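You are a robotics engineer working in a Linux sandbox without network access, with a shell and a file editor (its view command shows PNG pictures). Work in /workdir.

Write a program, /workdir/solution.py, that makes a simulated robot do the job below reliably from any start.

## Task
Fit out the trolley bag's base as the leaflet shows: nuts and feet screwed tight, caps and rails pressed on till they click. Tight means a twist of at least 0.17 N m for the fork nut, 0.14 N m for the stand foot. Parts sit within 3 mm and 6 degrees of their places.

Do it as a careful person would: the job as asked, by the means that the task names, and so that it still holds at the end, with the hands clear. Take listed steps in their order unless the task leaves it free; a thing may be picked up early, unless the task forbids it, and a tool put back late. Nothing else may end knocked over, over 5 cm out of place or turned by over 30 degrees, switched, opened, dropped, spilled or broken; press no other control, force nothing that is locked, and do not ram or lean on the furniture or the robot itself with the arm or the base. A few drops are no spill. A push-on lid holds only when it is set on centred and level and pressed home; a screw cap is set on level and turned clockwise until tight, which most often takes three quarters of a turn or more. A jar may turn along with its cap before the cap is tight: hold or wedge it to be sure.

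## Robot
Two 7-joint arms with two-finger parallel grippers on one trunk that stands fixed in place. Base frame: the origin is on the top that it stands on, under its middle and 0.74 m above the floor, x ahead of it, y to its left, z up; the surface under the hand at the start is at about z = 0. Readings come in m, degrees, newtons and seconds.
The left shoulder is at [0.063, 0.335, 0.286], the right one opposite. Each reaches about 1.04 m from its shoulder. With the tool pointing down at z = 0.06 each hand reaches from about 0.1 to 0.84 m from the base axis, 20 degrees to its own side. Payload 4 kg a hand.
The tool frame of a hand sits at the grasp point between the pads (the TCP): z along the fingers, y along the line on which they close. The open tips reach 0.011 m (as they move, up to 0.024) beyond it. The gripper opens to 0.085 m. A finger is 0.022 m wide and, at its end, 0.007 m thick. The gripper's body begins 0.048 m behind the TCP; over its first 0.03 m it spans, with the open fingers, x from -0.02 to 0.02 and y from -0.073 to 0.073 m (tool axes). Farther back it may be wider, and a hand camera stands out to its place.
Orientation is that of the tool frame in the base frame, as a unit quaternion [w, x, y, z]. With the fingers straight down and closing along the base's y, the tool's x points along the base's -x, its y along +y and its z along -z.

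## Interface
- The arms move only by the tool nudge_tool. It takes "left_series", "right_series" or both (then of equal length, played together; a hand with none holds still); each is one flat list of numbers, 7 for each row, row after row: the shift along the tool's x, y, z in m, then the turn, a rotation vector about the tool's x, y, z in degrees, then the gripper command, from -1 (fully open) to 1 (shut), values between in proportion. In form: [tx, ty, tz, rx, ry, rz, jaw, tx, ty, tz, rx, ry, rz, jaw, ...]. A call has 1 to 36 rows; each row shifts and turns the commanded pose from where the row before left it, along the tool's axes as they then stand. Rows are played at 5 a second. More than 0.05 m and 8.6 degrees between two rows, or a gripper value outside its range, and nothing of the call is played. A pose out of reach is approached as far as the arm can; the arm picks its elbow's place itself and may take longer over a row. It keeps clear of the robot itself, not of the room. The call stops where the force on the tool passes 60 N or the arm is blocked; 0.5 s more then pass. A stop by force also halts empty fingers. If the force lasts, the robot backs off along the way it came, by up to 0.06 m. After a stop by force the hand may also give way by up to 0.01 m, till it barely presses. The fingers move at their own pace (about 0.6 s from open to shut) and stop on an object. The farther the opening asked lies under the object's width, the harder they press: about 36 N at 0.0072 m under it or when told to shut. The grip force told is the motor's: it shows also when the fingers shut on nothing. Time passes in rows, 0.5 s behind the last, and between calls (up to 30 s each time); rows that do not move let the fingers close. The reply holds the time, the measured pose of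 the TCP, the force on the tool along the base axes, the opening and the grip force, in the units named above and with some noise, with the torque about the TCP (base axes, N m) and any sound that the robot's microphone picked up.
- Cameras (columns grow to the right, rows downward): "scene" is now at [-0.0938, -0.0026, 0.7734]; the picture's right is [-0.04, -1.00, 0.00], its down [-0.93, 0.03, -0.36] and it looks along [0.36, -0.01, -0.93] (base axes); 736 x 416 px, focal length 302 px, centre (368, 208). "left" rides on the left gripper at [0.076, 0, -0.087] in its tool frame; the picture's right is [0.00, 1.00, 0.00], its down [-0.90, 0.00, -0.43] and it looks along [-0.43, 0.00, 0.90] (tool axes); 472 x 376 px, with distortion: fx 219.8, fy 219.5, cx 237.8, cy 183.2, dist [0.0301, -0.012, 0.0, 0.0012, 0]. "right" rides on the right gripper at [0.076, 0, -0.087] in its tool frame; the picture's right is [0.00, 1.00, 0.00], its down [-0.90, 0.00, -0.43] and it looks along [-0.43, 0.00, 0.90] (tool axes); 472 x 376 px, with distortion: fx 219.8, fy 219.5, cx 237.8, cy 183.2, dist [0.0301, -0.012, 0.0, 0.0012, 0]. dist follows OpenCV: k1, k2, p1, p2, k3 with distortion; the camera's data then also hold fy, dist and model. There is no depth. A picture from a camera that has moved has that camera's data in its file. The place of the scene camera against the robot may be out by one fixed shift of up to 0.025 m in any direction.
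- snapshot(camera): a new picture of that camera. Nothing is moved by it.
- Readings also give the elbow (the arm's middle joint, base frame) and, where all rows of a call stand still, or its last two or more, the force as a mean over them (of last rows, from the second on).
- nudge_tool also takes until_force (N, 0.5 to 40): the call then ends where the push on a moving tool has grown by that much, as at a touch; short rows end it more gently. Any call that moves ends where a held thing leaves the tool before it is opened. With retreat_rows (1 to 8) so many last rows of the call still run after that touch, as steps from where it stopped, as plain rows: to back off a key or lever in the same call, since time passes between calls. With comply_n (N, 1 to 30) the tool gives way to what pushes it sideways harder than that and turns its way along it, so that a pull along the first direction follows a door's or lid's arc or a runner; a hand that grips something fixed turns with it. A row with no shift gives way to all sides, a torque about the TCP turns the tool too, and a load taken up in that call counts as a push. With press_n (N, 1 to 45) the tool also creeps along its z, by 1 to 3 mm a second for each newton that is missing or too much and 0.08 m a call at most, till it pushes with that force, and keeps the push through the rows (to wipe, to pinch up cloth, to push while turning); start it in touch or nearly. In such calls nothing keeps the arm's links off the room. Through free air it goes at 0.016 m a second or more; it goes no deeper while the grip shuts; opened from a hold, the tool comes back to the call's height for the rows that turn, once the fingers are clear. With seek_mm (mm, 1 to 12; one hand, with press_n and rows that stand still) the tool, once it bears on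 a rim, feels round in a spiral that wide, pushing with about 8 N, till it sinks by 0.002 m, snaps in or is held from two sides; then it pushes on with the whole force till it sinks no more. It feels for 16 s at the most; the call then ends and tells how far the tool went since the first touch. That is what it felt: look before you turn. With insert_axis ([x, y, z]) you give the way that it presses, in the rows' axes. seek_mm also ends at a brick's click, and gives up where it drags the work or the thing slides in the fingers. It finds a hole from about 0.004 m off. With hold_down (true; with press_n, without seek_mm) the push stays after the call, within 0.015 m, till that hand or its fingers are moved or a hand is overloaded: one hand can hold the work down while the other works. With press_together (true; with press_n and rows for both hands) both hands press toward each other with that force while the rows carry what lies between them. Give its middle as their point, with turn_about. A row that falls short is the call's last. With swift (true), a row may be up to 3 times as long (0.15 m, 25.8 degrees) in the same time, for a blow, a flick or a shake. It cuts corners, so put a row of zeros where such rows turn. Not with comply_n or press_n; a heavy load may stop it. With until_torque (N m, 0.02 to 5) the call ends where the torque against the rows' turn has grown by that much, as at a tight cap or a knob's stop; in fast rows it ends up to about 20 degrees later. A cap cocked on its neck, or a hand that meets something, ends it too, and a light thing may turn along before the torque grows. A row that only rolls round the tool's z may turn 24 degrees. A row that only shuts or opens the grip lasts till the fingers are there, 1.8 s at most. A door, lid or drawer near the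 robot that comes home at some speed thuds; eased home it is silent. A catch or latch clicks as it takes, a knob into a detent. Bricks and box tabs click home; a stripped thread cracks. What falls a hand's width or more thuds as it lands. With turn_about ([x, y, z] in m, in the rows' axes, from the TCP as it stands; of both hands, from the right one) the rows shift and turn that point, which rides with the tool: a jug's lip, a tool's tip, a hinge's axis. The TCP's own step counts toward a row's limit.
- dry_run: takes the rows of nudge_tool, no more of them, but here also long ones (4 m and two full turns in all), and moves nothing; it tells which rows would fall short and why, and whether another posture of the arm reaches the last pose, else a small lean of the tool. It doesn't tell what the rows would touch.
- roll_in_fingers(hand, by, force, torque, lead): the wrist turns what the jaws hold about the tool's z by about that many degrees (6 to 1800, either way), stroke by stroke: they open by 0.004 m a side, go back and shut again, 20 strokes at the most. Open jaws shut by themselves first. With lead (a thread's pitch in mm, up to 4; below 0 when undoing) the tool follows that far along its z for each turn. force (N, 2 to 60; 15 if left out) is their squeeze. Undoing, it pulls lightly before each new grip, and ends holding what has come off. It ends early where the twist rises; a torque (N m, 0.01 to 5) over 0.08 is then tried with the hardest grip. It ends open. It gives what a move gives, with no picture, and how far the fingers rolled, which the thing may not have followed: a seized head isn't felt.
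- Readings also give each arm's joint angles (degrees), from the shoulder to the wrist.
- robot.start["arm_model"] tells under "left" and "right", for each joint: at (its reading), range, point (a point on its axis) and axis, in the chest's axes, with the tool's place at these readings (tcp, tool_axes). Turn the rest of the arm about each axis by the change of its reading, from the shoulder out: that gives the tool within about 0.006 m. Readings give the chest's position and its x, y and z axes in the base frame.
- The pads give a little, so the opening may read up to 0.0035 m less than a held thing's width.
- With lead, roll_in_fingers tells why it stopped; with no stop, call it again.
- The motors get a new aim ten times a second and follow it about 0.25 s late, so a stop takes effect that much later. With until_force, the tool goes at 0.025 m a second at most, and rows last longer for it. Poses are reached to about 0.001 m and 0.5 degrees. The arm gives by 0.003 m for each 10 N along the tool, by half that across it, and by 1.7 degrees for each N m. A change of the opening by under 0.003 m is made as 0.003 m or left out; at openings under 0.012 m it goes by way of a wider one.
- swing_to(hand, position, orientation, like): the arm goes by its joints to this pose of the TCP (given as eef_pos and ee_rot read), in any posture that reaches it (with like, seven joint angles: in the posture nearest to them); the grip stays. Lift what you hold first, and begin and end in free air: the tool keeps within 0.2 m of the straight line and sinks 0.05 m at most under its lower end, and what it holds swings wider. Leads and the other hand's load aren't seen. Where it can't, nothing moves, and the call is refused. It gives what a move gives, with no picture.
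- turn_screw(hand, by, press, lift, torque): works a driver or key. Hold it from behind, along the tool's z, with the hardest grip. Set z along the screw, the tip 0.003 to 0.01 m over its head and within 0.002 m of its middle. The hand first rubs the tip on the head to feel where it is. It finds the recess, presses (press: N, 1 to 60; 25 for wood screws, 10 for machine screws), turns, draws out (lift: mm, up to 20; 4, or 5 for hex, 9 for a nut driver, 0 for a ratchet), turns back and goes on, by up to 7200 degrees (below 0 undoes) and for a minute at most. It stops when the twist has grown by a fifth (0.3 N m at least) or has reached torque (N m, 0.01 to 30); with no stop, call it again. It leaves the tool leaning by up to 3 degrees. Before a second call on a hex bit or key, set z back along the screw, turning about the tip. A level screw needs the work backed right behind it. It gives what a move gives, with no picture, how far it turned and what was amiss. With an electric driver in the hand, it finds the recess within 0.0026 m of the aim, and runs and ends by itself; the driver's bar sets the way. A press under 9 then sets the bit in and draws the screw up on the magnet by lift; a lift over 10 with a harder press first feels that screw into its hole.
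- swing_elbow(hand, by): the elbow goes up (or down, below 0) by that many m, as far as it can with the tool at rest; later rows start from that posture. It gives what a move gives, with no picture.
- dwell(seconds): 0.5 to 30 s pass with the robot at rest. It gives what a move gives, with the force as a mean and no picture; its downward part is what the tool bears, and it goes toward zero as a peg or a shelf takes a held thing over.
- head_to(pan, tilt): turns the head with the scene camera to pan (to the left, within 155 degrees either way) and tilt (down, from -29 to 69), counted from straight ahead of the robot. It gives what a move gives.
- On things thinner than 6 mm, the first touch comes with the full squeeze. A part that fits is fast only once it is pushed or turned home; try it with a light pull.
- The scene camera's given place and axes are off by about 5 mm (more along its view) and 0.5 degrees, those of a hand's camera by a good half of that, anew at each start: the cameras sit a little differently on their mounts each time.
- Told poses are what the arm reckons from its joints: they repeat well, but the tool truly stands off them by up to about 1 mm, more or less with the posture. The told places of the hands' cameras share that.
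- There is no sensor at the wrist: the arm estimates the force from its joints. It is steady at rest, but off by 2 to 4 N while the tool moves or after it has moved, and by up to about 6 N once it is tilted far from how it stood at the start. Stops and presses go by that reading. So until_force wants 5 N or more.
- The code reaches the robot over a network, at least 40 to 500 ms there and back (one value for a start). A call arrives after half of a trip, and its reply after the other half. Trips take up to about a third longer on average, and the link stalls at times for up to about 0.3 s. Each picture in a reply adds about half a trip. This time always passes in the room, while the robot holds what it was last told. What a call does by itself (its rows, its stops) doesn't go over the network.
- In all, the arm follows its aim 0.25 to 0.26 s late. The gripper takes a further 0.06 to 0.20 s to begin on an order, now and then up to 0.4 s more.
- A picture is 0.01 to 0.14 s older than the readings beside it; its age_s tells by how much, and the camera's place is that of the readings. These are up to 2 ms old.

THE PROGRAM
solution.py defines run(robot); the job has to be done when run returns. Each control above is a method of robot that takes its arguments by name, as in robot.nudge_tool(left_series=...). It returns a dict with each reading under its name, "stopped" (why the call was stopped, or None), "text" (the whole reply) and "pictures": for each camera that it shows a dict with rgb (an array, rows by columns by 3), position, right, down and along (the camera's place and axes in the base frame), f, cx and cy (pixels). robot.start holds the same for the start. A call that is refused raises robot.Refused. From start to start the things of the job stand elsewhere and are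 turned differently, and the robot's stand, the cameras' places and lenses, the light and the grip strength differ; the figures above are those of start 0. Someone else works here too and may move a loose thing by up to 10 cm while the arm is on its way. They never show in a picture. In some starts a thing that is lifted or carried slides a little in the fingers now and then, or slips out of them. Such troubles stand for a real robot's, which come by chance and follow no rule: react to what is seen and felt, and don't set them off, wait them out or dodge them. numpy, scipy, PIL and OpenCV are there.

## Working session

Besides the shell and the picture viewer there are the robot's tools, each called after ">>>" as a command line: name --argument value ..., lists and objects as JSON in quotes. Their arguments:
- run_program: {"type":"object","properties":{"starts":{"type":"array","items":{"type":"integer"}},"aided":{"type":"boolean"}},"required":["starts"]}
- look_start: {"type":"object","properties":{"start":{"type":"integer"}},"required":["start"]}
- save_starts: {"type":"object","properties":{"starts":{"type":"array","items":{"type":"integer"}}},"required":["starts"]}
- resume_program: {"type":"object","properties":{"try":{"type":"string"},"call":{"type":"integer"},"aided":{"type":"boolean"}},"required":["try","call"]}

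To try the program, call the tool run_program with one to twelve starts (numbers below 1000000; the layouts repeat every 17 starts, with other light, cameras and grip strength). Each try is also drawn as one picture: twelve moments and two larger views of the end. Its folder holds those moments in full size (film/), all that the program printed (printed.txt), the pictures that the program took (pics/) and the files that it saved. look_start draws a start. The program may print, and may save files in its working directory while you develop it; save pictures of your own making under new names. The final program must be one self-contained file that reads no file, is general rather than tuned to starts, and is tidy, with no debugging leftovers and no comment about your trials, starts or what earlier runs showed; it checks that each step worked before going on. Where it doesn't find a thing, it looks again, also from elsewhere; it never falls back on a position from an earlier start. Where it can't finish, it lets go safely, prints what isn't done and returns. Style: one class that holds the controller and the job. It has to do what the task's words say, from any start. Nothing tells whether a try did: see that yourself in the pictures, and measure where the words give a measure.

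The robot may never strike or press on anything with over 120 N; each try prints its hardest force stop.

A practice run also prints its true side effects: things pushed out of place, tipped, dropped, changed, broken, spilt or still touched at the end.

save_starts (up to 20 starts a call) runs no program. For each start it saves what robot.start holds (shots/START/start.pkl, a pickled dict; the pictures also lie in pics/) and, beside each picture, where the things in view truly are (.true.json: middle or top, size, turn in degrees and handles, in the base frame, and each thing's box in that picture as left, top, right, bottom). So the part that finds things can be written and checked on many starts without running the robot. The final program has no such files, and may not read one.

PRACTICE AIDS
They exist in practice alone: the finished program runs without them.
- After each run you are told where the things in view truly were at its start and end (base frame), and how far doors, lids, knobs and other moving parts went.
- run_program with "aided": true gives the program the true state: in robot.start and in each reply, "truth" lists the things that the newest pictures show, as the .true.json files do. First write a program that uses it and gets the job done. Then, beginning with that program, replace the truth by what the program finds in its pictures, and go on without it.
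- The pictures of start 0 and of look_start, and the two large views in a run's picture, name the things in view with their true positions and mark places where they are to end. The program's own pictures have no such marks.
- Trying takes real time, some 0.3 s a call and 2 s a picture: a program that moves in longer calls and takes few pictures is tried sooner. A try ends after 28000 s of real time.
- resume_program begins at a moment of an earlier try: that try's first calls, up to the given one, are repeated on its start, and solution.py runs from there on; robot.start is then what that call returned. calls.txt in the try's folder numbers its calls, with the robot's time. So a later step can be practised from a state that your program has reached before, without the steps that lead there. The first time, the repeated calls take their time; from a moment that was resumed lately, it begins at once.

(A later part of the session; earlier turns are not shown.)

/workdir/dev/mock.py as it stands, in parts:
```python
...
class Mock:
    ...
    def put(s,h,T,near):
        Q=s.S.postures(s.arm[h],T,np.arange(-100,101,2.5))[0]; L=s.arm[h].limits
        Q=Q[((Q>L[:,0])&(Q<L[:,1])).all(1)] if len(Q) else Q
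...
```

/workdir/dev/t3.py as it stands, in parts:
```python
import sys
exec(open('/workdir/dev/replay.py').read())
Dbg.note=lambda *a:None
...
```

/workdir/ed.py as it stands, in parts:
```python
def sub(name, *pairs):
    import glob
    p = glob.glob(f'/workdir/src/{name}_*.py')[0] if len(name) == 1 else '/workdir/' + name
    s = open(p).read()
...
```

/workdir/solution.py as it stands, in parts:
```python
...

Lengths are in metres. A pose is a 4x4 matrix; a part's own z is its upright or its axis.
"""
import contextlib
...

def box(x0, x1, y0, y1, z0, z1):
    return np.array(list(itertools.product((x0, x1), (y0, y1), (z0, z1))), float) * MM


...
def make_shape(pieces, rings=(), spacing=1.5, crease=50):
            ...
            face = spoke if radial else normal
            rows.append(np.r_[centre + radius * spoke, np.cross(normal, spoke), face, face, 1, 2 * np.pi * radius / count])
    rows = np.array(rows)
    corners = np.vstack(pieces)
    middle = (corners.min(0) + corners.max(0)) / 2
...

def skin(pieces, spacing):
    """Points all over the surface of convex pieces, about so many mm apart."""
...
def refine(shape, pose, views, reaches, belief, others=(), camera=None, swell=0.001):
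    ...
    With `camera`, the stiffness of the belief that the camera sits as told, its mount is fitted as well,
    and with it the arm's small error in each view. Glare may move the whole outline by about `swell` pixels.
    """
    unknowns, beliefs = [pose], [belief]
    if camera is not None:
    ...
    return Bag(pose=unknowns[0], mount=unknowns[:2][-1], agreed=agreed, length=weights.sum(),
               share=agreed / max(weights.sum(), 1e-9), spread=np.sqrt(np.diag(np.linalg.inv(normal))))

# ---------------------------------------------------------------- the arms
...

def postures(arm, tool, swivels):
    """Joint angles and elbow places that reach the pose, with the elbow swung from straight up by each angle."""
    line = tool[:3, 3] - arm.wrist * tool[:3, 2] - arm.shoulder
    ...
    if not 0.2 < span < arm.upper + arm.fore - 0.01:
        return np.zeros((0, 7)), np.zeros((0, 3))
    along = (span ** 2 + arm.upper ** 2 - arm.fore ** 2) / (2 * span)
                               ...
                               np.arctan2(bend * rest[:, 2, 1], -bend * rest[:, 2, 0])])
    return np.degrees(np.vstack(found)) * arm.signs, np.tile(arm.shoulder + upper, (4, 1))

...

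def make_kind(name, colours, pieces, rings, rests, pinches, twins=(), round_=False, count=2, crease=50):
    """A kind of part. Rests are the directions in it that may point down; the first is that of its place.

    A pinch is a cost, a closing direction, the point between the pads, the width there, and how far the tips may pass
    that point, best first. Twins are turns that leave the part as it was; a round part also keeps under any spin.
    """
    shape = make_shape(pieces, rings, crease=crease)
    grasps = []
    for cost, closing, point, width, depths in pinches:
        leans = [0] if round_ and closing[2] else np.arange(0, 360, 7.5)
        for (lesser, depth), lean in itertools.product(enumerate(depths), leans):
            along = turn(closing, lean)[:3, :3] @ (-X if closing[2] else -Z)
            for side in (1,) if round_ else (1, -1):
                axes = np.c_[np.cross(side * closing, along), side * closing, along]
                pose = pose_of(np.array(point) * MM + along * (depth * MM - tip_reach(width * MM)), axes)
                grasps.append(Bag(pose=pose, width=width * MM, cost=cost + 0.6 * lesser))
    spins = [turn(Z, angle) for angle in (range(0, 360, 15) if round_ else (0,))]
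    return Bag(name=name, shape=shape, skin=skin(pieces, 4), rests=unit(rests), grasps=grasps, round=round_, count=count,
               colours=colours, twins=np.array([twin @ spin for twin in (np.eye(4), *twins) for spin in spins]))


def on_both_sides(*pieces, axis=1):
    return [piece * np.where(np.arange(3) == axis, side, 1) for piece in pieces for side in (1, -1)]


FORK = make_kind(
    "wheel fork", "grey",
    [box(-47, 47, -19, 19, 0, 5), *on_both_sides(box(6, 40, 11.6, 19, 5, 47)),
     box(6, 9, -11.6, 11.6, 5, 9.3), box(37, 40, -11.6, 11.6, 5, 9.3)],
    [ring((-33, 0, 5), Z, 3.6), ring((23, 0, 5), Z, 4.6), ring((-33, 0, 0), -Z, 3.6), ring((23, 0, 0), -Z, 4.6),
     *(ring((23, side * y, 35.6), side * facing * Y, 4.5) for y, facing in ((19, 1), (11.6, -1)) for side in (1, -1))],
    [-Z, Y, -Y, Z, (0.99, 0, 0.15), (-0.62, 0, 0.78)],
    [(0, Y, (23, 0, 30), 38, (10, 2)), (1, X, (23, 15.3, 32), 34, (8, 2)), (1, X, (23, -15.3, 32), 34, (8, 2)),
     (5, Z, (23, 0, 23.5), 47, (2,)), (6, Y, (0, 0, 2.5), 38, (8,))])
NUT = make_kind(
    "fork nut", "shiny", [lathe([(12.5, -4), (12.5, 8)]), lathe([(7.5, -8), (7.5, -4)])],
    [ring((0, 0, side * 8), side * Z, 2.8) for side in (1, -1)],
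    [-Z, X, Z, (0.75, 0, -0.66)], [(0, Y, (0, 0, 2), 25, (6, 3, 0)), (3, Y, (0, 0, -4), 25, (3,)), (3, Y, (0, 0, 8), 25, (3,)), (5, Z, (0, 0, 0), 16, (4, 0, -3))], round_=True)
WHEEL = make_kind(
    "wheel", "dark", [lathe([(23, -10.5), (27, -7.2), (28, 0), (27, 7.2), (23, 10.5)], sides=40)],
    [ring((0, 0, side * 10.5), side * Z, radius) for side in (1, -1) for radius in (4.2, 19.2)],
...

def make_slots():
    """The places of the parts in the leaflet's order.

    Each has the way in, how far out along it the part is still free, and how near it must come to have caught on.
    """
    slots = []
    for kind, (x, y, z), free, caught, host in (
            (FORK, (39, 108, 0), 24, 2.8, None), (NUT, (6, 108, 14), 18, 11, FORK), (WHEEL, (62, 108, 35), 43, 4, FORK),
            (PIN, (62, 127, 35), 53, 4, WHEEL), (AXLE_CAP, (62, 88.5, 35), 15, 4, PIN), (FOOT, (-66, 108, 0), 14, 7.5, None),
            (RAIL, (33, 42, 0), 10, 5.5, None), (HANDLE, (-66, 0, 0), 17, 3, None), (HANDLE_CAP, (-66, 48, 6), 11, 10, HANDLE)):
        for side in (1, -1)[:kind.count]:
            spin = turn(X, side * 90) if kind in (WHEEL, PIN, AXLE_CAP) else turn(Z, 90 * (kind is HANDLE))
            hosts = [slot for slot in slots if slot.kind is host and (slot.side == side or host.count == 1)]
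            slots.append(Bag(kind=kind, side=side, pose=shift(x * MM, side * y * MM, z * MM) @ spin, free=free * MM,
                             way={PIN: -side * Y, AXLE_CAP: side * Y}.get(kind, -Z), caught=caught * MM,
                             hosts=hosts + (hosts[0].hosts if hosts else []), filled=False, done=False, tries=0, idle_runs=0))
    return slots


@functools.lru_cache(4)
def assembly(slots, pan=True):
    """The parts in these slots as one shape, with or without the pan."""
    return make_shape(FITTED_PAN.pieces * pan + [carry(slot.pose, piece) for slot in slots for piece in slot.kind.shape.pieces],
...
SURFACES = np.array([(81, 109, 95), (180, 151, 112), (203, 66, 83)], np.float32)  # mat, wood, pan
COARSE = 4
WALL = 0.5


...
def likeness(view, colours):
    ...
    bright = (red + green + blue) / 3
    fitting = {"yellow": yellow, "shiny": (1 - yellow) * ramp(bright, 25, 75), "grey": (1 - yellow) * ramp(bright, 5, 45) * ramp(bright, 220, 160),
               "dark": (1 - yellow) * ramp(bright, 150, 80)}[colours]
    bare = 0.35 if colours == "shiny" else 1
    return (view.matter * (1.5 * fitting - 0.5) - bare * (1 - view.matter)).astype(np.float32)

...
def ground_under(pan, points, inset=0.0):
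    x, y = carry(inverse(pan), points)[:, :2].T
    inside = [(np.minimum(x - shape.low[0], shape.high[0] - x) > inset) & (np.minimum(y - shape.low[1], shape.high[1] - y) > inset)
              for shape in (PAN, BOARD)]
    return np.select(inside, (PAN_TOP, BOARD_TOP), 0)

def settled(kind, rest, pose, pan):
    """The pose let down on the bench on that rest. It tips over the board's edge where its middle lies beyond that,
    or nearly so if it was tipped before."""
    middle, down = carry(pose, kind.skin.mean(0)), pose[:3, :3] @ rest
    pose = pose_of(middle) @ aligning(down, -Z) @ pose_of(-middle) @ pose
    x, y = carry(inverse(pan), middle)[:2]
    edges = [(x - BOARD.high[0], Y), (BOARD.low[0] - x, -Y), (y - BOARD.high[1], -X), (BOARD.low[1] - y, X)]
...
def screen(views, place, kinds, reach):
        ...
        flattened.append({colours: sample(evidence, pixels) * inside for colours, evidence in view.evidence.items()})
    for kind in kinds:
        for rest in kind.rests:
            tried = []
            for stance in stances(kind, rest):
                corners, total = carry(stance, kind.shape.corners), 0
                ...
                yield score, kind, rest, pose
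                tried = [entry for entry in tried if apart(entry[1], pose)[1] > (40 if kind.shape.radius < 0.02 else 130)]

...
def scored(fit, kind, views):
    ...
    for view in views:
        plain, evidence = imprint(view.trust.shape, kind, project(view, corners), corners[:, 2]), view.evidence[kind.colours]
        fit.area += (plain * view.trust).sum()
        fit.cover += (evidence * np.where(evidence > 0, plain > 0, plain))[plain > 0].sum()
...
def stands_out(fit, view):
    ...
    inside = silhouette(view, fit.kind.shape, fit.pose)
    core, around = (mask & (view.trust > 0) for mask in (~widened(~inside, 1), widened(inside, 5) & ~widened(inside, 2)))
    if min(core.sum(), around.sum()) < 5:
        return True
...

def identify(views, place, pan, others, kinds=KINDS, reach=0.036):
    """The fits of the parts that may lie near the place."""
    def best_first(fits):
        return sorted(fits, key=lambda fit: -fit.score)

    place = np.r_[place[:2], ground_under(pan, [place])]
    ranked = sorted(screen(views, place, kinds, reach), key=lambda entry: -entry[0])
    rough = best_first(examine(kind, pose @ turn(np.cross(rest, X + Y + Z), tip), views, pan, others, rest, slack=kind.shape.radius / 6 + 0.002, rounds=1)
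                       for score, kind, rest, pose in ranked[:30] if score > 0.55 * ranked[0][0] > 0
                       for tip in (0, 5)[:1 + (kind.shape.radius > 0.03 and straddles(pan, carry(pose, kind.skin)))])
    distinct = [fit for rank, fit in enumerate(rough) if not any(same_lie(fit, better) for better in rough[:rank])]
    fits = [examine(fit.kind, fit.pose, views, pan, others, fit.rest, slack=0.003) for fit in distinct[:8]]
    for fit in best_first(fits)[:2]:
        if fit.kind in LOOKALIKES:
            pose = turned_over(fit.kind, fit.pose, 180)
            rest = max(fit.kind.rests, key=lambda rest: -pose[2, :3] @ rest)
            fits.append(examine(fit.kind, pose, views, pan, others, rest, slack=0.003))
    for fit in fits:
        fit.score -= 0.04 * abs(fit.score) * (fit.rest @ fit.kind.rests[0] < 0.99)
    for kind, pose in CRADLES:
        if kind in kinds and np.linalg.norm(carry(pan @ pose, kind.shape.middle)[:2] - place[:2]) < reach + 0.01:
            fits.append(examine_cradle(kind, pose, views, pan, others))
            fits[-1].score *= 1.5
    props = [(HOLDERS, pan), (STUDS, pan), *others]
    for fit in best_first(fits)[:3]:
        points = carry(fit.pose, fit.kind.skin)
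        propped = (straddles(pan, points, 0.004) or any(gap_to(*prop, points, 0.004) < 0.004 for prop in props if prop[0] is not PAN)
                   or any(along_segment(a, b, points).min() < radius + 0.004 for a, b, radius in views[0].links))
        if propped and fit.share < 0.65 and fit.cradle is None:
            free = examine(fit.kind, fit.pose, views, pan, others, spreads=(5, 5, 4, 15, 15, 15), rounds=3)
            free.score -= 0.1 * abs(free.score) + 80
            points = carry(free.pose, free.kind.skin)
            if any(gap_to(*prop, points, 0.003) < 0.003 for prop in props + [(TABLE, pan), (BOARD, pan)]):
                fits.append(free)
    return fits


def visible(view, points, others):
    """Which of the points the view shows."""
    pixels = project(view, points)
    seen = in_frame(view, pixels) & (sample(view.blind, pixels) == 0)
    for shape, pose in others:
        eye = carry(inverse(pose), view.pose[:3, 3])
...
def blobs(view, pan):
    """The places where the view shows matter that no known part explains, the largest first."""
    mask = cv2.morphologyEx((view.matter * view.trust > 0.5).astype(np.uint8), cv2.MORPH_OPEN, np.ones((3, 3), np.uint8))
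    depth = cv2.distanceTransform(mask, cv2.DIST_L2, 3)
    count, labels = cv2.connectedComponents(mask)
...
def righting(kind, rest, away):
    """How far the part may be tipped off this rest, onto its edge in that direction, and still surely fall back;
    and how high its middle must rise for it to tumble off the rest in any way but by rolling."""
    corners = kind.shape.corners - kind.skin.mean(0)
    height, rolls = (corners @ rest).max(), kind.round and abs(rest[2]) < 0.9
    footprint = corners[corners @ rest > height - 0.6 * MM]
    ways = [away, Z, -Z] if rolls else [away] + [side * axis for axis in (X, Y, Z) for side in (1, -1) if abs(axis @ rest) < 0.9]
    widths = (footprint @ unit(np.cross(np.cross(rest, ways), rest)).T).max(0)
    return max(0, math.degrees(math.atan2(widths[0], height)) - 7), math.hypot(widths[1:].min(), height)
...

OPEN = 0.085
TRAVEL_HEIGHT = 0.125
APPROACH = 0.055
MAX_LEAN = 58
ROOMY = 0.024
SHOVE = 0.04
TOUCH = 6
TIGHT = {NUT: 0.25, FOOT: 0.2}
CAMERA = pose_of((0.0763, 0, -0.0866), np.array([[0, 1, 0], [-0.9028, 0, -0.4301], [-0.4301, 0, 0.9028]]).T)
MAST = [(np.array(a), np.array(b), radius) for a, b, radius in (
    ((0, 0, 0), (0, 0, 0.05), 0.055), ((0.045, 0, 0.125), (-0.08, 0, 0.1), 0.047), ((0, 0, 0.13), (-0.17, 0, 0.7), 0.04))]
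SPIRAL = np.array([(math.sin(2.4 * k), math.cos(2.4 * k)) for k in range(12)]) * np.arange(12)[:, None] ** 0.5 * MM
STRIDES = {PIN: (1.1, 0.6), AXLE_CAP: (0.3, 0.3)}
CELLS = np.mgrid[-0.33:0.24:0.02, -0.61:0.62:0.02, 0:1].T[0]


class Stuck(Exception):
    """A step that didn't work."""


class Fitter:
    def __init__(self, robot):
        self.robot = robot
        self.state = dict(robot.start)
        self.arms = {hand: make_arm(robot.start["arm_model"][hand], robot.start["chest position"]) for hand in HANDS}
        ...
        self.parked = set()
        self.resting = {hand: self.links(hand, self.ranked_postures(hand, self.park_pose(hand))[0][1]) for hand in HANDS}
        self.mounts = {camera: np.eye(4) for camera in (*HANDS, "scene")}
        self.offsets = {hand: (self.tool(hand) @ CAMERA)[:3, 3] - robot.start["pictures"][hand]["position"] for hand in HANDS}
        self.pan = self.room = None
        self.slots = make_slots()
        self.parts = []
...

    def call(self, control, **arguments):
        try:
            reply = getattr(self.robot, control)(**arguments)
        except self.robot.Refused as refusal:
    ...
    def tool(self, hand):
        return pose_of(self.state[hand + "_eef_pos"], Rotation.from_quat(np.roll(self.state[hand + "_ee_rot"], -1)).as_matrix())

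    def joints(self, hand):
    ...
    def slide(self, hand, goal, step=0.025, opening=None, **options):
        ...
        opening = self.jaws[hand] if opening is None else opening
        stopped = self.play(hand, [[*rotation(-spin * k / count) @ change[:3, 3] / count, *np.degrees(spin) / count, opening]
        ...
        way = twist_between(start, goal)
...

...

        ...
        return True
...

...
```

```bash
cd /workdir && rm -rf src_023 && cp -r src src_023 && python3 - <<'EOF'
from ed import *
sub('a', '''Lengths are in metres. A pose is a 4x4 matrix; a part's own z is its upright or its axis.
''', '''The pan and the parts are modelled as unions of convex pieces and found by fitting their edges to the pictures.
Each part is then taken, set down more handily if need be, brought to its slot by sight and touch, made fast and checked.

Lengths are in metres and angles in degrees, unless said otherwise. A pose is a 4x4 matrix; a part's own z is its
upright or its axis.
''')
sub('b', '''            rows.append(np.r_[centre + radius * spoke, np.cross(normal, spoke), face, face, 1, 2 * np.pi * radius / count])
''', '''            rows.append(np.r_[centre + radius * spoke, np.cross(normal, spoke), face, face, 1,
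                              2 * np.pi * radius / count])
''')
between('b', '    rows = np.array(rows)\n', 'def skin(', '''    rows, corners = np.array(rows), np.vstack(pieces)
    low, high = corners.min(0), corners.max(0)
    middle = (low + high) / 2
    return Bag(pieces=pieces, planes=planes, corners=corners, low=low, high=high, middle=middle,
               radius=np.linalg.norm(corners - middle, axis=1).max(), points=rows[:, :3], tangents=rows[:, 3:6],
               face1=rows[:, 6:9], face2=rows[:, 9:12], sharp=rows[:, 12] > 0, lengths=rows[:, 13])


''')
sub('b', '''def box(x0, x1, y0, y1, z0, z1):
''', '''def box(x0, x1, y0, y1, z0, z1):
    """The corners of a box between these bounds in mm."""
''')
sub('c', '''share=agreed / max(weights.sum(), 1e-9), spread=np.sqrt(np.diag(np.linalg.inv(normal))))
''', '''share=agreed / max(weights.sum(), 1e-9))

''', '''    and with it the arm's small error in each view. Glare may move the whole outline by about `swell` pixels.
''', '''    and with it the arm's small error in each view. Glare may move the whole outline by about `swell` pixels.
    Each round seeks the edges within one of the `reaches`, in pixels. The fit's `share` tells how much of them agree.
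''')
sub('d', '"""Joint angles and elbow places that reach the pose, with the elbow swung from straight up by each angle."""',
 '"""Joint angles that reach the pose, with the elbow swung from straight up by each of the swivels."""',
 'return np.zeros((0, 7)), np.zeros((0, 3))', 'return np.zeros((0, 7))',
 ' * arm.signs, np.tile(arm.shoulder + upper, (4, 1))', ' * arm.signs')
between('e', 'def make_kind(', 'def make_slots', '''def make_kind(name, colours, pieces, rings, rests, pinches, twins=(), round_=False, count=2, crease=50):
    """A kind of part. Rests are the directions in it that may point down; the first is that of its place.

    A pinch is a cost, a closing direction, the point between the pads, the width there, and how far the tips may pass
    that point, best first. Twins are turns that leave the part as it was; a round part also keeps under any spin.
    """
    grasps = []
    for cost, closing, point, width, depths in pinches:
        leans = [0] if round_ and closing[2] else np.arange(0, 360, 7.5)
        for (lesser, depth), lean in itertools.product(enumerate(depths), leans):
            along = turn(closing, lean)[:3, :3] @ (-X if closing[2] else -Z)
            for side in (1,) if round_ else (1, -1):
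                axes = np.c_[np.cross(side * closing, along), side * closing, along]
                pose = pose_of(np.array(point) * MM + along * (depth * MM - tip_reach(width * MM)), axes)
                grasps.append(Bag(pose=pose, width=width * MM, cost=cost + 0.6 * lesser))
    spins = [turn(Z, angle) for angle in (range(0, 360, 15) if round_ else (0,))]
    return Bag(name=name, colours=colours, shape=make_shape(pieces, rings, crease=crease), skin=skin(pieces, 4),
               rests=unit(rests), grasps=grasps, round=round_, count=count,
               twins=np.array([twin @ spin for twin in (np.eye(4), *twins) for spin in spins]))


def on_both_sides(*pieces, axis=1):
    return [piece * np.where(np.arange(3) == axis, side, 1) for piece in pieces for side in (1, -1)]


FORK = make_kind(
    "wheel fork", "grey",
    pieces=[box(-47, 47, -19, 19, 0, 5), *on_both_sides(box(6, 40, 11.6, 19, 5, 47)),
            box(6, 9, -11.6, 11.6, 5, 9.3), box(37, 40, -11.6, 11.6, 5, 9.3)],
    rings=[ring((-33, 0, 5), Z, 3.6), ring((23, 0, 5), Z, 4.6), ring((-33, 0, 0), -Z, 3.6), ring((23, 0, 0), -Z, 4.6),
           *(ring((23, side * y, 35.6), side * facing * Y, 4.5)
             for y, facing in ((19, 1), (11.6, -1)) for side in (1, -1))],
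    rests=[-Z, Y, -Y, Z, (0.99, 0, 0.15), (-0.62, 0, 0.78)],
    pinches=[(0, Y, (23, 0, 30), 38, (10, 2)), (1, X, (23, 15.3, 32), 34, (8, 2)), (1, X, (23, -15.3, 32), 34, (8, 2)),
             (5, Z, (23, 0, 23.5), 47, (2,)), (6, Y, (0, 0, 2.5), 38, (8,))])
NUT = make_kind(
    "fork nut", "shiny", round_=True,
    pieces=[lathe([(12.5, -4), (12.5, 8)]), lathe([(7.5, -8), (7.5, -4)])],
    rings=[ring((0, 0, side * 8), side * Z, 2.8) for side in (1, -1)],
    rests=[-Z, X, Z, (0.75, 0, -0.66)],
    pinches=[(0, Y, (0, 0, 2), 25, (6, 3, 0)), (3, Y, (0, 0, -4), 25, (3,)), (3, Y, (0, 0, 8), 25, (3,)),
             (5, Z, (0, 0, 0), 16, (4, 0, -3))])
WHEEL = make_kind(
    "wheel", "dark", round_=True, twins=[turn(X, 180)],
    pieces=[lathe([(23, -10.5), (27, -7.2), (28, 0), (27, 7.2), (23, 10.5)], sides=40)],
    rings=[ring((0, 0, side * 10.5), side * Z, radius) for side in (1, -1) for radius in (4.2, 19.2)],
    rests=[X, -Z],
    pinches=[(0, Z, (0, 0, 0), 21, (-15,)), (1, Y, (0, 0, 0), 56, (4,))])
PIN = make_kind(
    "axle pin", "shiny", round_=True,
    pieces=[lathe([(7, -14), (7.8, -13), (7.8, 0)]), lathe([(3.95, 0), (3.95, 47.3), (2.4, 48.8)], sides=20)],
    rings=[],
    rests=[X, (0.996, 0, 0.09), -Z],
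    pinches=[(0, Y, (0, 0, -13.5), 16, (5, 3)), (4, Y, (0, 0, 16), 8, (3,)), (5, Z, (0, 0, 17.4), 63, (3,))])
AXLE_CAP = make_kind(
    "axle cap", "yellow", round_=True,
    pieces=[lathe([(9, 0), (8.8, 15.8)])],
    rings=[ring((0, 0, 0), -Z, 4.2), band(10.5, 8.9)],
    rests=[X, -Z, Z],
    pinches=[(0, Y, (0, 0, 14), 18, (2.7,)), (1, Y, (0, 0, 8), 18, (4, 0)), (5, Z, (0, 0, 8), 16, (4, 0, -3))])
FOOT = make_kind(
    "stand foot", "grey", round_=True,
    pieces=[lathe([(17, 0), (14, 62)])],
    rings=[ring((0, 0, 0), -Z, 3), band(56, 14.3)],
    rests=[-Z, (1, 0, 0.048), Z],
    pinches=[(0, Y, (0, 0, 40), 31, (12, 5)), (1, Y, (0, 0, 24), 32, (6,)), (5, Z, (0, 0, 31), 62, (6, 0))])
RAIL = make_kind(
    "skid rail", "dark", twins=[turn(Z, 180)], crease=30,
    pieces=[np.vstack([box(-46, 46, -9, 9, 0, 8.4), box(-35.8, 35.8, -8.6, 8.6, 17, 17)])],
    rings=[ring((side * 35, 0, 0), -Z, 3.2) for side in (1, -1)],
    rests=[-Z, Y, Z],
    pinches=[(0, Y, (0, 0, 8.5), 18, (5, 2, -1, -4)), (1, Y, (15, 0, 8.5), 18, (4,)), (2, Z, (0, 0, 8.5), 17, (-4,))])
HANDLE = make_kind(
    "grab handle", "dark", twins=[turn(Z, 180)], count=1,
    pieces=[box(-60, 60, -11, 11, 0, 5), rounded_box(33, 9.6, 2, [(1, 23.5), (0, 24.5), (0, 32), (1.6, 33.7)]),
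            *on_both_sides(box(25, 33, -8.3, 8.3, 5, 23.5), axis=0)],
    rings=[ring((side * 48, 0, z), facing * Z, 3.6) for side in (1, -1) for z, facing in ((5, 1), (0, -1))],
    rests=[-Z, (0, 1, 0.04), Z],
    pinches=[(0, Y, (0, 0, 28), 19.6, (10, 5)), (1, X, (0, 0, 24), 66, (6, 2)), (5, Z, (0, 0, 17), 34, (3,)),
             (6, Z, (20, 0, 17), 34, (3,)), (6, Y, (0, 0, 2.5), 22, (4,))])
HANDLE_CAP = make_kind(
    "handle cap", "shiny", round_=True,
    pieces=[lathe([(8.4, 0), (8.3, 13.9)])],
    rings=[ring((0, 0, 0), -Z, 3), band(9.7, 8.4)],
    rests=[-Z, X, Z],
    pinches=[(0, Y, (0, 0, 7), 17, (4.5, 2.5)), (1, Y, (0, 0, 9), 17, (1.5, 0)), (3, Y, (0, 0, 1), 17, (3,)),
             (3, Y, (0, 0, 13), 17, (3,)), (5, Z, (0, 0, 7), 14, (4, 0, -3))])
KINDS = (FORK, NUT, WHEEL, PIN, AXLE_CAP, FOOT, RAIL, HANDLE, HANDLE_CAP)
# Turns about a part's x after which it looks much the same.
LOOKALIKES = {NUT: (180,), FOOT: (180,), RAIL: (90, 180, 270)}

# The pan's frame lies in the middle of its top, with x towards the leaflet; the bench is given in that frame.
PAN_TOP, BOARD_TOP = 37 * MM, 8.8 * MM
PAN = make_shape([rounded_box(95, 140, 16, [(0, -28), (0, -3), (0.9, -0.9), (3, 0)])], spacing=5)
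STUDS = make_shape([lathe([(3, 0), (3, height - 0.8), (2.2, height)], x, side * y, 16) for side in (1, -1)
                    for x, y, height in ((-66, 108, 11), (-66, 48, 14), (-2, 42, 7.3), (68, 42, 7.3), (6, 108, 21))])
FITTED_PAN = make_shape(PAN.pieces + STUDS.pieces, spacing=3)
BOARD = make_shape([box(-116, 212, -380, 380, -37, -28.2)], spacing=10)
TABLE = make_shape([box(-900, 900, -1500, 1500, -300, -37)], spacing=1000)
HOLDERS = make_shape(on_both_sides(box(-106, -55, 100, 151, -28, -8), box(55, 106, 100, 151, -28, -8),
                                   box(-34, -12, 303, 317, -28, -18), box(24, 37, 269, 301, -28, -13),
                                   box(145, 151, 152, 178, -28, -22), box(179, 185, 152, 178, -28, -22),
                                   box(58, 66, 104, 112, 0, 5)), spacing=10)
LETTERING = make_shape([box(-35, -25, -28, 28, 0, 0.1), box(-112, -99, 273, 368, -28.2, -28.1)], spacing=100)
# Room that is left to the leaflet, the wall and whatever else stands round the work.
BACKDROP = make_shape([np.vstack([box(231, 500, -285, 285, -37, -37), box(383, 500, -285, 285, 245, 245)]),
                       box(410, 500, -1200, 1200, -37, 1000), box(208, 500, -1200, -408, -37, 75),
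                       box(-130, 130, -1200, -640, -37, 30), box(100, 500, 700, 1200, -37, 150)], spacing=100)
WORK_AREA = box(-340, 400, -620, 620, 0, 0)
# How a part lies if it is in its cradle on the board.
CRADLES = [(kind, shift(x * MM, side * y * MM, z * MM) @ turn(X, side * 90)) for side in (1, -1)
           for kind, x, y, z in ((WHEEL, 165, 165, 0), (PIN, 30.5, 305, -10.2), (AXLE_CAP, -23, 318, -11))]
# Flat places on the pan and the board: for setting a part down, and for touching a held one down.
SPARE_PLACES = MM * np.array([(x, 0, 0) for x in (33, -20, 62, 150)] + [
    (x, side * y, 0) for side in (1, -1)
    for x, y in ((180, 70), (-85, 215), (20, 215), (130, 250), (165, 350), (90, 350), (-70, 350))])
GAUGE_PLACES = MM * np.array([(33, y, 0) for y in (-35, 0, 35)] + [(-25, y, 0) for y in (-15, 15)])

# The leaflet's steps: the part, its place on the left, how far out along its way it is still free, how near it must
# come to have caught on, and the part that it goes on.
STEPS = ((FORK, (39, 108, 0), 24, 2.8, None),
         (NUT, (6, 108, 14), 18, 11, FORK),
         (WHEEL, (62, 108, 35), 43, 4, FORK),
         (PIN, (62, 127, 35), 53, 4, WHEEL),
         (AXLE_CAP, (62, 88.5, 35), 15, 4, PIN),
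         (FOOT, (-66, 108, 0), 14, 7.5, None),
         (RAIL, (33, 42, 0), 10, 5.5, None),
         (HANDLE, (-66, 0, 0), 17, 3, None),
         (HANDLE_CAP, (-66, 48, 6), 11, 10, HANDLE))


''')
between('e', 'def make_slots', None, '''def make_slots():
    """The places of all parts in the leaflet's order. A slot is filled once its part is in it, and done once fast."""
    slots = []
    for kind, (x, y, z), free, caught, host in STEPS:
        for side in (1, -1)[:kind.count]:
            spin = turn(X, side * 90) if kind in (WHEEL, PIN, AXLE_CAP) else turn(Z, 90 * (kind is HANDLE))
            hosts = [slot for slot in slots if slot.kind is host and (slot.side == side or host.count == 1)]
            slots.append(Bag(kind=kind, side=side, pose=shift(x * MM, side * y * MM, z * MM) @ spin,
                             way={PIN: -side * Y, AXLE_CAP: side * Y}.get(kind, -Z), free=free * MM, caught=caught * MM,
                             hosts=hosts + (hosts[0].hosts if hosts else []),
                             filled=False, done=False, tries=0, idle_runs=0))
    return slots


@functools.lru_cache(4)
def assembly(slots, pan=True):
    """The parts in these slots as one shape, with or without the pan."""
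    pieces = [carry(slot.pose, piece) for slot in slots for piece in slot.kind.shape.pieces]
    return make_shape(FITTED_PAN.pieces + pieces, spacing=3) if pan else make_shape(pieces)


''')
sub('f', '''COARSE = 4
WALL = 0.5
''', '''COARSE = 4  # pixels to a cell of the coarse masks
WALL = 0.5  # how much a shiny wall counts
''',
'''    fitting = {"yellow": yellow, "shiny": (1 - yellow) * ramp(bright, 25, 75), "grey": (1 - yellow) * ramp(bright, 5, 45) * ramp(bright, 220, 160),
''', '''    fitting = {"yellow": yellow,
               "shiny": (1 - yellow) * ramp(bright, 25, 75),
               "grey": (1 - yellow) * ramp(bright, 5, 45) * ramp(bright, 220, 160),
''',
'''    x, y = carry(inverse(pan), points)[:, :2].T
    inside = [(np.minimum(x - shape.low[0], shape.high[0] - x) > inset) & (np.minimum(y - shape.low[1], shape.high[1] - y) > inset)
              for shape in (PAN, BOARD)]
''', '''    """The height of the pan, the board or the mat under each point."""
    local = carry(inverse(pan), points)
    inside = [np.minimum(local - shape.low, shape.high - local)[:, :2].min(1) > inset for shape in (PAN, BOARD)]
''',
'''    """The pose let down on the bench on that rest. It tips over the board's edge where its middle lies beyond that,
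    or nearly so if it was tipped before."""
''', '''    """The pose let down on the bench on that rest.

    It tips over the board's edge where its middle lies beyond that, or nearly so if it was tipped before.
    """
''',
'''    for kind in kinds:
        for rest in kind.rests:
''', '''    for kind in kinds:
        distinct = 40 if kind.shape.radius < 0.02 else 130
        for rest in kind.rests:
''', '> (40 if kind.shape.radius < 0.02 else 130)]', '> distinct]',
'''        plain, evidence = imprint(view.trust.shape, kind, project(view, corners), corners[:, 2]), view.evidence[kind.colours]
''', '''        plain = imprint(view.trust.shape, kind, project(view, corners), corners[:, 2])
        evidence = view.evidence[kind.colours]
''',
'''    core, around = (mask & (view.trust > 0) for mask in (~widened(~inside, 1), widened(inside, 5) & ~widened(inside, 2)))
''', '''    core = ~widened(~inside, 1) & (view.trust > 0)
    around = widened(inside, 5) & ~widened(inside, 2) & (view.trust > 0)
''',
'''    mask = cv2.morphologyEx((view.matter * view.trust > 0.5).astype(np.uint8), cv2.MORPH_OPEN, np.ones((3, 3), np.uint8))
''', '''    mask = (view.matter * view.trust > 0.5).astype(np.uint8)
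    mask = cv2.morphologyEx(mask, cv2.MORPH_OPEN, np.ones((3, 3), np.uint8))
''',
'''    """How far the part may be tipped off this rest, onto its edge in that direction, and still surely fall back;
    and how high its middle must rise for it to tumble off the rest in any way but by rolling."""
''', '''    """How far the part may be tipped off this rest, onto its edge in that direction, and still surely fall back.

    Also how high its middle must rise for it to tumble off the rest in any way but by rolling.
    """
''',
'''    ways = [away, Z, -Z] if rolls else [away] + [side * axis for axis in (X, Y, Z) for side in (1, -1) if abs(axis @ rest) < 0.9]
''', '''    axes = [Z] if rolls else [axis for axis in (X, Y, Z) if abs(axis @ rest) < 0.9]
    ways = [away] + [side * axis for axis in axes for side in (1, -1)]
''')
between('f', 'def identify(', 'def visible(', '''def best_first(fits):
    return sorted(fits, key=lambda fit: -fit.score)


def resting_fits(views, place, pan, others, kinds, reach):
    """The fits of parts that may lie near the place on one of their rests."""
    ranked, rough = sorted(screen(views, place, kinds, reach), key=lambda entry: -entry[0]), []
    for score, kind, rest, pose in ranked[:30]:
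        if score > 0.55 * ranked[0][0] > 0:
            tips = (0, 5) if kind.shape.radius > 0.03 and straddles(pan, carry(pose, kind.skin)) else (0,)
            rough += [examine(kind, pose @ turn(np.cross(rest, X + Y + Z), tip), views, pan, others, rest,
                              slack=kind.shape.radius / 6 + 0.002, rounds=1) for tip in tips]
    rough = best_first(rough)
    distinct = [fit for rank, fit in enumerate(rough) if not any(same_lie(fit, better) for better in rough[:rank])]
    fits = [examine(fit.kind, fit.pose, views, pan, others, fit.rest, slack=0.003) for fit in distinct[:8]]
    for fit in best_first(fits)[:2]:
        if fit.kind in LOOKALIKES:
            pose = turned_over(fit.kind, fit.pose, 180)
            rest = max(fit.kind.rests, key=lambda rest: -pose[2, :3] @ rest)
            fits.append(examine(fit.kind, pose, views, pan, others, rest, slack=0.003))
    for fit in fits:
        fit.score -= 0.04 * abs(fit.score) * (fit.rest @ fit.kind.rests[0] < 0.99)
    return fits


def identify(views, place, pan, others, kinds=KINDS, reach=0.036):
    """The fits of the parts that may lie near the place: on a rest, in a cradle, or propped up on something."""
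    place = np.r_[place[:2], ground_under(pan, [place])]
    fits = resting_fits(views, place, pan, others, kinds, reach)
    for kind, pose in CRADLES:
        if kind in kinds and np.linalg.norm(carry(pan @ pose, kind.shape.middle)[:2] - place[:2]) < reach + 0.01:
            fits.append(examine_cradle(kind, pose, views, pan, others))
            fits[-1].score *= 1.5
    props = [(HOLDERS, pan), (STUDS, pan), *others]
    for fit in best_first(fits)[:3]:
        points = carry(fit.pose, fit.kind.skin)
        propped = (straddles(pan, points, 0.004)
                   or any(gap_to(*prop, points, 0.004) < 0.004 for prop in props if prop[0] is not PAN)
                   or any(along_segment(a, b, points).min() < radius + 0.004 for a, b, radius in views[0].links))
        if propped and fit.share < 0.65 and fit.cradle is None:
            free = examine(fit.kind, fit.pose, views, pan, others, spreads=(5, 5, 4, 15, 15, 15), rounds=3)
            free.score -= 0.1 * abs(free.score) + 80
            points = carry(free.pose, free.kind.skin)
            if any(gap_to(*prop, points, 0.003) < 0.003 for prop in props + [(TABLE, pan), (BOARD, pan)]):
                fits.append(free)
    return fits


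''')
between('g', 'OPEN = 0.085', 'class Stuck', '''OPEN = 0.085
TRAVEL_HEIGHT = 0.125  # above everything on the bench
APPROACH = 0.055  # the last stretch to a grasp, along the fingers
MAX_LEAN = 58
ROOMY = 0.024  # a gap to the robot or the furniture beyond which an arm isn't cramped
SHOVE = 0.04
TOUCH = 6  # newtons
TIGHT = {NUT: 0.25, FOOT: 0.2}  # newton metres
MAX_TRIES = 20
MAX_BUMPS = 3
CAMERA = pose_of((0.0763, 0, -0.0866), np.array([[0, 1, 0], [-0.9028, 0, -0.4301], [-0.4301, 0, 0.9028]]).T)
MAST = [(np.array(a), np.array(b), radius) for a, b, radius in (
    ((0, 0, 0), (0, 0, 0.05), 0.055),
    ((0.045, 0, 0.125), (-0.08, 0, 0.1), 0.047),
    ((0, 0, 0.13), (-0.17, 0, 0.7), 0.04))]
# Where to try round an aim that misses, and how far apart for the parts that go in level.
SPIRAL = np.array([(math.sin(2.4 * k), math.cos(2.4 * k)) for k in range(12)]) * np.arange(12)[:, None] ** 0.5 * MM
STRIDES = {PIN: (1.1, 0.6), AXLE_CAP: (0.3, 0.3)}
# A grid over the bench, for keeping track of where a part may still lie unseen.
CELLS = np.mgrid[-0.33:0.24:0.02, -0.61:0.62:0.02, 0:1].T[0]


''')
sub('g', '''class Fitter:
''', '''class Fitter:
    """Drives the robot through the job, and keeps what is known of the pan, the slots and the loose parts."""

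''', '''        self.resting = {hand: self.links(hand, self.ranked_postures(hand, self.park_pose(hand))[0][1]) for hand in HANDS}
''', '''        self.resting = {hand: self.links(hand, self.ranked_postures(hand, self.park_pose(hand))[0][1])
                        for hand in HANDS}
''', '''        self.offsets = {hand: (self.tool(hand) @ CAMERA)[:3, 3] - robot.start["pictures"][hand]["position"] for hand in HANDS}
''', '''        self.offsets = {hand: (self.tool(hand) @ CAMERA)[:3, 3] - robot.start["pictures"][hand]["position"]
                        for hand in HANDS}
''', '''        return pose_of(self.state[hand + "_eef_pos"], Rotation.from_quat(np.roll(self.state[hand + "_ee_rot"], -1)).as_matrix())
''', '''        axes = Rotation.from_quat(np.roll(self.state[hand + "_ee_rot"], -1)).as_matrix()
        return pose_of(self.state[hand + "_eef_pos"], axes)
''', '''        stopped = self.play(hand, [[*rotation(-spin * k / count) @ change[:3, 3] / count, *np.degrees(spin) / count, opening]
                                   for k in range(count)], **options)["stopped"]
''', '''        rows = [[*rotation(-spin * k / count) @ change[:3, 3] / count, *np.degrees(spin) / count, opening]
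                for k in range(count)]
        stopped = self.play(hand, rows, **options)["stopped"]
''', '''            if np.linalg.norm(middle - middle.clip(low, high)) < shape.radius + gap and gap_to(shape, pose, points, gap) < gap:
''', '''            near = np.linalg.norm(middle - middle.clip(low, high)) < shape.radius + gap
            if near and gap_to(shape, pose, points, gap) < gap:
''', '"""Lifts the hand clear, takes it over and lets it down to the pose. A load goes higher, in case it hangs askew."""',
'"""Lifts the hand clear, takes it over and lets it down to the pose. A load goes higher: it may hang askew."""',
'postures(arm, tool, swivels)[0]', 'postures(arm, tool, swivels)',
'''    def call(self, control, **arguments):
''', '''    def call(self, control, **arguments):
        """Works a control, keeps the readings, and minds clicks, hard stops and a part that slips away."""
''', '''    def press(self, hand, force):
''', '''    def press(self, hand, force):
        """Pushes along the fingers with that force, with the grip shut."""
''', '''    def raised(self, hand, tool, height=TRAVEL_HEIGHT):
''', '''    def raised(self, hand, tool, height=TRAVEL_HEIGHT):
        """The pose raised till the hand and its load are above that height."""
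''')
sub('h', '''        picture = self.call("snapshot", camera=camera)["pictures"][camera]
        view = make_view({**picture, "position": picture["position"] + self.offsets.get(camera, 0 * Z)}, self.mounts[camera])
''', '''        """Takes a picture, and notes with it what of the robot may be in the way."""
        picture = self.call("snapshot", camera=camera)["pictures"][camera]
        position = picture["position"] + self.offsets.get(camera, 0 * Z)
        view = make_view({**picture, "position": position}, self.mounts[camera])
''', '''        view.links = MAST + [link for hand in HANDS for link in self.links(hand, self.joints(hand))[:5 - (hand == camera)]]
''', '''        view.links = MAST + [link for hand in HANDS
                             for link in self.links(hand, self.joints(hand))[:4 if hand == camera else 5]]
''', '''        roomy = [vantage for vantage in vantages if (reach := self.posture(hand, vantage, OPEN, like, 70)) and reach.cramped < 2]
''', '''        roomy = [vantage for vantage in vantages
                 if (reach := self.posture(hand, vantage, OPEN, like, 70)) and reach.cramped < 2]
''', '''                return levelled(refine(PAN, pose, [view], (6, 3, 2), (pose, stiffness((10, 10, 0.2, 0.05, 0.05, 3)))).pose)
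''', '''                belief = pose, stiffness((10, 10, 0.2, 0.05, 0.05, 3))
                return levelled(refine(PAN, pose, [view], (6, 3, 2), belief).pose)
''', '''            for more in range(-45, 46, 15) for steeper in (0, -10, 10)]) for yaw, pitch in ((-60, 0), (-150, 15), (-240, -10))]
''', '''            for more in range(-45, 46, 15) for steeper in (0, -10, 10)])
            for yaw, pitch in ((-60, 0), (-150, 15), (-240, -10))]
''', '''        self.mounts["scene"] = refine(make_shape(PAN.pieces + BOARD.pieces, spacing=5), self.pan, [scene], (4, 2, 2), fixed,
                                      camera=camera).mount
''', '''        bench = make_shape(PAN.pieces + BOARD.pieces, spacing=5)
        self.mounts["scene"] = refine(bench, self.pan, [scene], (4, 2, 2), fixed, camera=camera).mount
''', '''        fit = max((refine(assembly(near), self.pan, red, reaches, (self.pan, stiffness((3, 3, 0.6, 0.1, 0.1, 1))), others)
                   for reaches in ((3, 2, 2), (12, 6, 3, 2))), key=lambda fit: fit.share - apart(fit.pose, self.pan)[0] / 0.1)
''', '''        belief = self.pan, stiffness((3, 3, 0.6, 0.1, 0.1, 1))
        fits = [refine(assembly(near), self.pan, red, reaches, belief, others) for reaches in ((3, 2, 2), (12, 6, 3, 2))]
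        fit = max(fits, key=lambda fit: fit.share - apart(fit.pose, self.pan)[0] / 0.1)
''', '"""Adds the part that lies near the place, if there is one, and returns it; its z may be known to be `laid` one way."""',
'"""Adds and returns the part that lies near the place, if any; its z may be known to be `laid` one way."""',
'''        if found and part.grain < np.inf and found.share < min(0.55, part.share - 0.1) and found.score < 1.15 * fit.score:
''', '''        poorer = found and found.share < min(0.55, part.share - 0.1) and found.score < 1.15 * fit.score
        if poorer and part.grain < np.inf:
''', '''                places = [place for place in blobs(view, self.pan) if all(np.linalg.norm(place - old) > 0.015 for old in tried)]
''', '''                places = [place for place in blobs(view, self.pan)
                          if all(np.linalg.norm(place - old) > 0.015 for old in tried)]
''', '''            missed = ramp(np.linalg.norm(cells - view.pose[:3, 3], axis=1) / view.focal[0], 0.8 * MM, 4.5 * MM).clip(0.05)
''', '''            grains = np.linalg.norm(cells - view.pose[:3, 3], axis=1) / view.focal[0]
            missed = ramp(grains, 0.8 * MM, 4.5 * MM).clip(0.05)
''', '''        """Looks about, at least so often, till all the parts of the kind are known: at doubtful parts and unseen places."""
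''', '''        """Looks at doubtful parts and unseen places, at least so often, till all the parts of the kind are known."""
        remote = np.linalg.norm(np.maximum(np.abs(CELLS - (-0.03, 0, 0)) - (0.24, 0.46, 0), 0), axis=2)
        likely = np.clip(1 - remote / 0.2, 0.1, 1)
''', '''            likely = np.clip(1 - np.linalg.norm(np.maximum(np.abs(CELLS - (-0.03, 0, 0)) - (0.24, 0.46, 0), 0), axis=2) / 0.2, 0.1, 1)
''', '',
'''    def lacking(self, kind):
''', '''    def lacking(self, kind):
        """How many parts of the kind are neither known to lie somewhere nor mounted."""
''', '''        """Sees whether the part still lies as known, and learns more of it from finer views."""
''', '''        """Sees whether the part still lies as known, and learns more of it from views of a finer grain."""
''')
sub('i', '''        ranked = [(cost + reach[0], cost, tool) for cost, tool in options for reach in self.ranked_postures(hand, tool, start)[:1]]
''', '''        ranked = [(cost + effort, cost, tool) for cost, tool in options
                  for effort, _ in self.ranked_postures(hand, tool, start)[:1]]
''', '''            onward = [moved(tool, Z * TRAVEL_HEIGHT), back, moved(back, Z * max(0, TRAVEL_HEIGHT + 0.03 - back[2, 3])), *further(tool)]
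            reaches = list(itertools.takewhile(bool, (self.posture(hand, pose, jaws[1], reach.joints, 95) for pose in onward)))
''', '''            above = moved(back, Z * max(0, TRAVEL_HEIGHT + 0.03 - back[2, 3]))
            onward = [moved(tool, Z * TRAVEL_HEIGHT), back, above, *further(tool)]
            reaches = list(itertools.takewhile(
                bool, (self.posture(hand, pose, jaws[1], reach.joints, 95) for pose in onward)))
''', '''        return self.access(hand, options, grasp.width, self.obstacles(part), [(part.kind.shape, part.pose)], self.joints(hand))
''', '''        own = [(part.kind.shape, part.pose)]
        return self.access(hand, options, grasp.width, self.obstacles(part), own, self.joints(hand))
''', '''            hand_low = min(carry(pose @ grasp.pose, hand_model(round(grasp.width / MM) + wider).fingers)[:, 2].min() for wider in (0, 4))
''', '''            hand_low = min(carry(pose @ grasp.pose, hand_model(round(grasp.width / MM) + wider).fingers)[:, 2].min()
                           for wider in (0, 4))
''', '''            if drop < 4 * MM and (tipped < 12 or carry(pose, kind.skin.mean(0))[2] - part_low + drop < crest + 1.5 * MM):
''', '''            height = carry(pose, kind.skin.mean(0))[2] - part_low + drop
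            if drop < 4 * MM and (tipped < 12 or height < crest + 1.5 * MM):
''', '''                    and (place := self.placing(slot, hand, grasp)) and (pick := self.picking(part, hand, grasp, options))):
''', '''                    and (place := self.placing(slot, hand, grasp))
                    and (pick := self.picking(part, hand, grasp, options))):
''', '''        pairs = list(itertools.product([part for part in self.parts if part.kind is kind], [near.hand] if near else HANDS))
''', '''        pairs = [(part, hand) for part in self.parts if part.kind is kind for hand in ([near.hand] if near else HANDS)]
''', '''        points, obstacles, options = carry(part.pose, part.kind.skin), self.obstacles(part) + [(BACKDROP, self.room)], []
''', '''        points, obstacles = carry(part.pose, part.kind.skin), self.obstacles(part) + [(BACKDROP, self.room)]
''', '''        for yaw in range(0, 360, 30):
            way, across''', '''        options = []
        for yaw in range(0, 360, 30):
            way, across''', '''    def before(self, slot, tool):
''', '''    def before(self, slot, tool):
        """The pose drawn back along the slot's way till the part is free."""
''', '''    def plan_direct(self, slot, part, hand, near):
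''', '''    def plan_direct(self, slot, part, hand, near):
        """Plans that take the part with a grasp that also brings it into the slot."""
''', '''    def plan_staged(self, part, hand, rest, near):
''', '''    def plan_staged(self, part, hand, rest, near):
        """Plans that take the part only to set it down on that rest."""
''')
sub('j', '"""Looks closely at the part and grips it; returns the plan as it then stands, or None if that came to nothing."""',
'"""Looks closely at the part and grips it; returns the plan as it then stands, or None if it came to nothing."""',
'''        if not plan or not self.hand_has_room(near := plan.pick.tool @ shift(z=-APPROACH), self.jaws[hand], self.obstacles(), MM):
            return None
''', '''        if not plan:
            return None
        near = plan.pick.tool @ shift(z=-APPROACH)
        if not self.hand_has_room(near, self.jaws[hand], self.obstacles(), MM):
            return None
''', '''                self.held = Bag(kind=slot.kind, hand=hand, width=plan.grasp.width, in_hand=pose_of(missed) @ inverse(plan.grasp.pose))
''', '''                in_hand = pose_of(missed) @ inverse(plan.grasp.pose)
                self.held = Bag(kind=slot.kind, hand=hand, width=plan.grasp.width, in_hand=in_hand)
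''', '''        if apart(tool, self.tool(held.hand))[1] > 15 or not self.hand_has_room(tool, held.width, self.obstacles(), -1.5 * MM):
''', '''        if (apart(tool, self.tool(held.hand))[1] > 15
                or not self.hand_has_room(tool, held.width, self.obstacles(), -1.5 * MM)):
''', '"""Touches the held part down on the pan, with the tool turned so, to learn just how it lies between the fingers."""',
'"""Touches the held part down on the pan, with the tool turned so, to learn how it lies between the fingers."""',
'''        tool = self.tool(self.held.hand)
        pose = tool @ self.held.in_hand
        self.held.in_hand = inverse(tool) @ moved(pose, Z * (PAN_TOP - carry(pose, self.held.kind.shape.corners)[:, 2].min()))
''', '''        """Notes that the held part's lowest point is on the pan."""
        held, tool = self.held, self.tool(self.held.hand)
        pose = tool @ held.in_hand
        held.in_hand = inverse(tool) @ moved(pose, Z * (PAN_TOP - carry(pose, held.kind.shape.corners)[:, 2].min()))
''', '"""Takes the best of the accesses to a mounted part, as far as a close look; returns it with the pan\'s pose and the views."""',
'"""Takes the best access to a mounted part as far as a close look; returns it, the pan\'s pose and the views."""',
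'''        options = [(abs(pitch) / 8, axle @ pointing_down(yaw, pitch) @ shift(z=-0.01)) for yaw in (0, 180) for pitch in (0, 20, -20)]
''', '''        options = [(abs(pitch) / 8, axle @ pointing_down(yaw, pitch) @ shift(z=-0.01))
                   for yaw in (0, 180) for pitch in (0, 20, -20)]
''', '"""Takes hold of a part that is in its slot but not home, and drives it home; one that never gets tight comes off."""',
'"""Takes hold of a part that is in its slot but not fast, and drives it home, or pulls it off if it spins."""',
'''        return next((slot for slot in self.slots if not slot.done and slot.tries < 20 and all(host.done for host in slot.hosts)), None)
''', '''        return next((slot for slot in self.slots
                     if not slot.done and slot.tries < MAX_TRIES and all(host.done for host in slot.hosts)), None)
''', 'self.bumps >= 3', 'self.bumps >= MAX_BUMPS',
'''    def confirm(self, slot, hand, fast):
''', '''    def confirm(self, slot, hand, fast):
        """Looks whether the part sits in its slot."""
''', '''    def attempt(self, slot):
''', '''    def attempt(self, slot):
        """Takes the next step towards getting this slot done."""
''', '''    def let_go(self, hand, opening):
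''', '''    def let_go(self, hand, opening):
        """Opens the fingers and draws the hand back along them."""
''')
EOF
./mk.sh; awk 'length>120{print FILENAME": "FNR": "$0}' src/*.py | cut -c1-190; wc -l solution.py
```

```text
src/a_head.py: 4: Each part is then taken, set down more handily if need be, brought to its slot by sight and touch, made fast and checked.
src/h_see.py: 150:         fits = [refine(assembly(near), self.pan, red, reaches, belief, others) for reaches in ((3, 2, 2), (12, 6, 3, 2))]
2153 solution.py
```

```bash
cd /workdir && python3 - <<'EOF'
from ed import *
sub('a', '''Each part is then taken, set down more handily if need be, brought to its slot by sight and touch, made fast and checked.
''', '''Each part is taken, set down more handily if need be, brought to its slot by sight and touch, made fast and checked.
''')
sub('h', '''        fits = [refine(assembly(near), self.pan, red, reaches, belief, others) for reaches in ((3, 2, 2), (12, 6, 3, 2))]
''', '''        fits = [refine(assembly(near), self.pan, red, reaches, belief, others)
                for reaches in ((3, 2, 2), (12, 6, 3, 2))]
''')
sub('j', 'except Stuck as trouble:\n                    self.log("trouble", trouble)  #D', 'except (Stuck, ValueError, cv2.error) as trouble:\n                    self.log("trouble", trouble if isinstance(trouble, Stuck) else "Error " + traceback.format_exc())  #D')
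sub('dev/mock.py', 'np.arange(-100,101,2.5))[0]', 'np.arange(-100,101,2.5))')
EOF
cat > dev/same.py <<'EOF'
"""same.py srcdir run: hashes of what the program asks for when replayed from each state"""
import sys,hashlib
exec(open('/workdir/dev/replay.py').read().replace('/workdir/src/','/workdir/'+sys.argv[1]+'/'))
Dbg.log=lambda *a:None
for run in sys.argv[2:]:
    S=([0] if '023' not in run else [])+states(run)
    for st in S[::1 if '023' in run else 2]:
        H=[]; Dbg.note=lambda s,name,k,r,t0: H.append(name+str([np.round(v,5).tolist() if not isinstance(v,str) else v for v in k.values()]))
        f=replay(run,st); f.out=open(os.devnull,'w')
        try:
            if st: slot=f.next_slot(); slot.tries+=1; f.attempt(slot)
            else: f.survey()
        except (End,Stuck) as e: pass
        print(run,st,len(H),hashlib.md5((''.join(H)+str([desc(p) for p in f.parts])).replace('-0.0,','0.0,').encode()).hexdigest()[:8],flush=True)
EOF
export OMP_NUM_THREADS=1 OPENBLAS_NUM_THREADS=1
(timeout 560 python3 dev/same.py src_023 023_start42 022_start37 022_start50 > /tmp/o1 2>&1 & timeout 560 python3 dev/same.py src 023_start42 022_start37 022_start50 > /tmp/o2 2>&1; wait); wc -l /tmp/o1 /tmp/o2; diff /tmp/o1 /tmp/o2 | head -20; awk '{s+=$3} END{print s}' /tmp/o2; tail -3 /tmp/o2
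```

```text
  39 /tmp/o1
  39 /tmp/o2
  78 total
527
022_start50 463 12 a26ecd5e
022_start50 504 11 f84ba42c
022_start50 553 11 49270a95
```

```bash
cd /workdir && rm -rf src_024 && cp -r src src_024 && ./mk.sh full && python3 -c "import ast;ast.parse(open('solution.py').read())"
```

```text
(no output)
```

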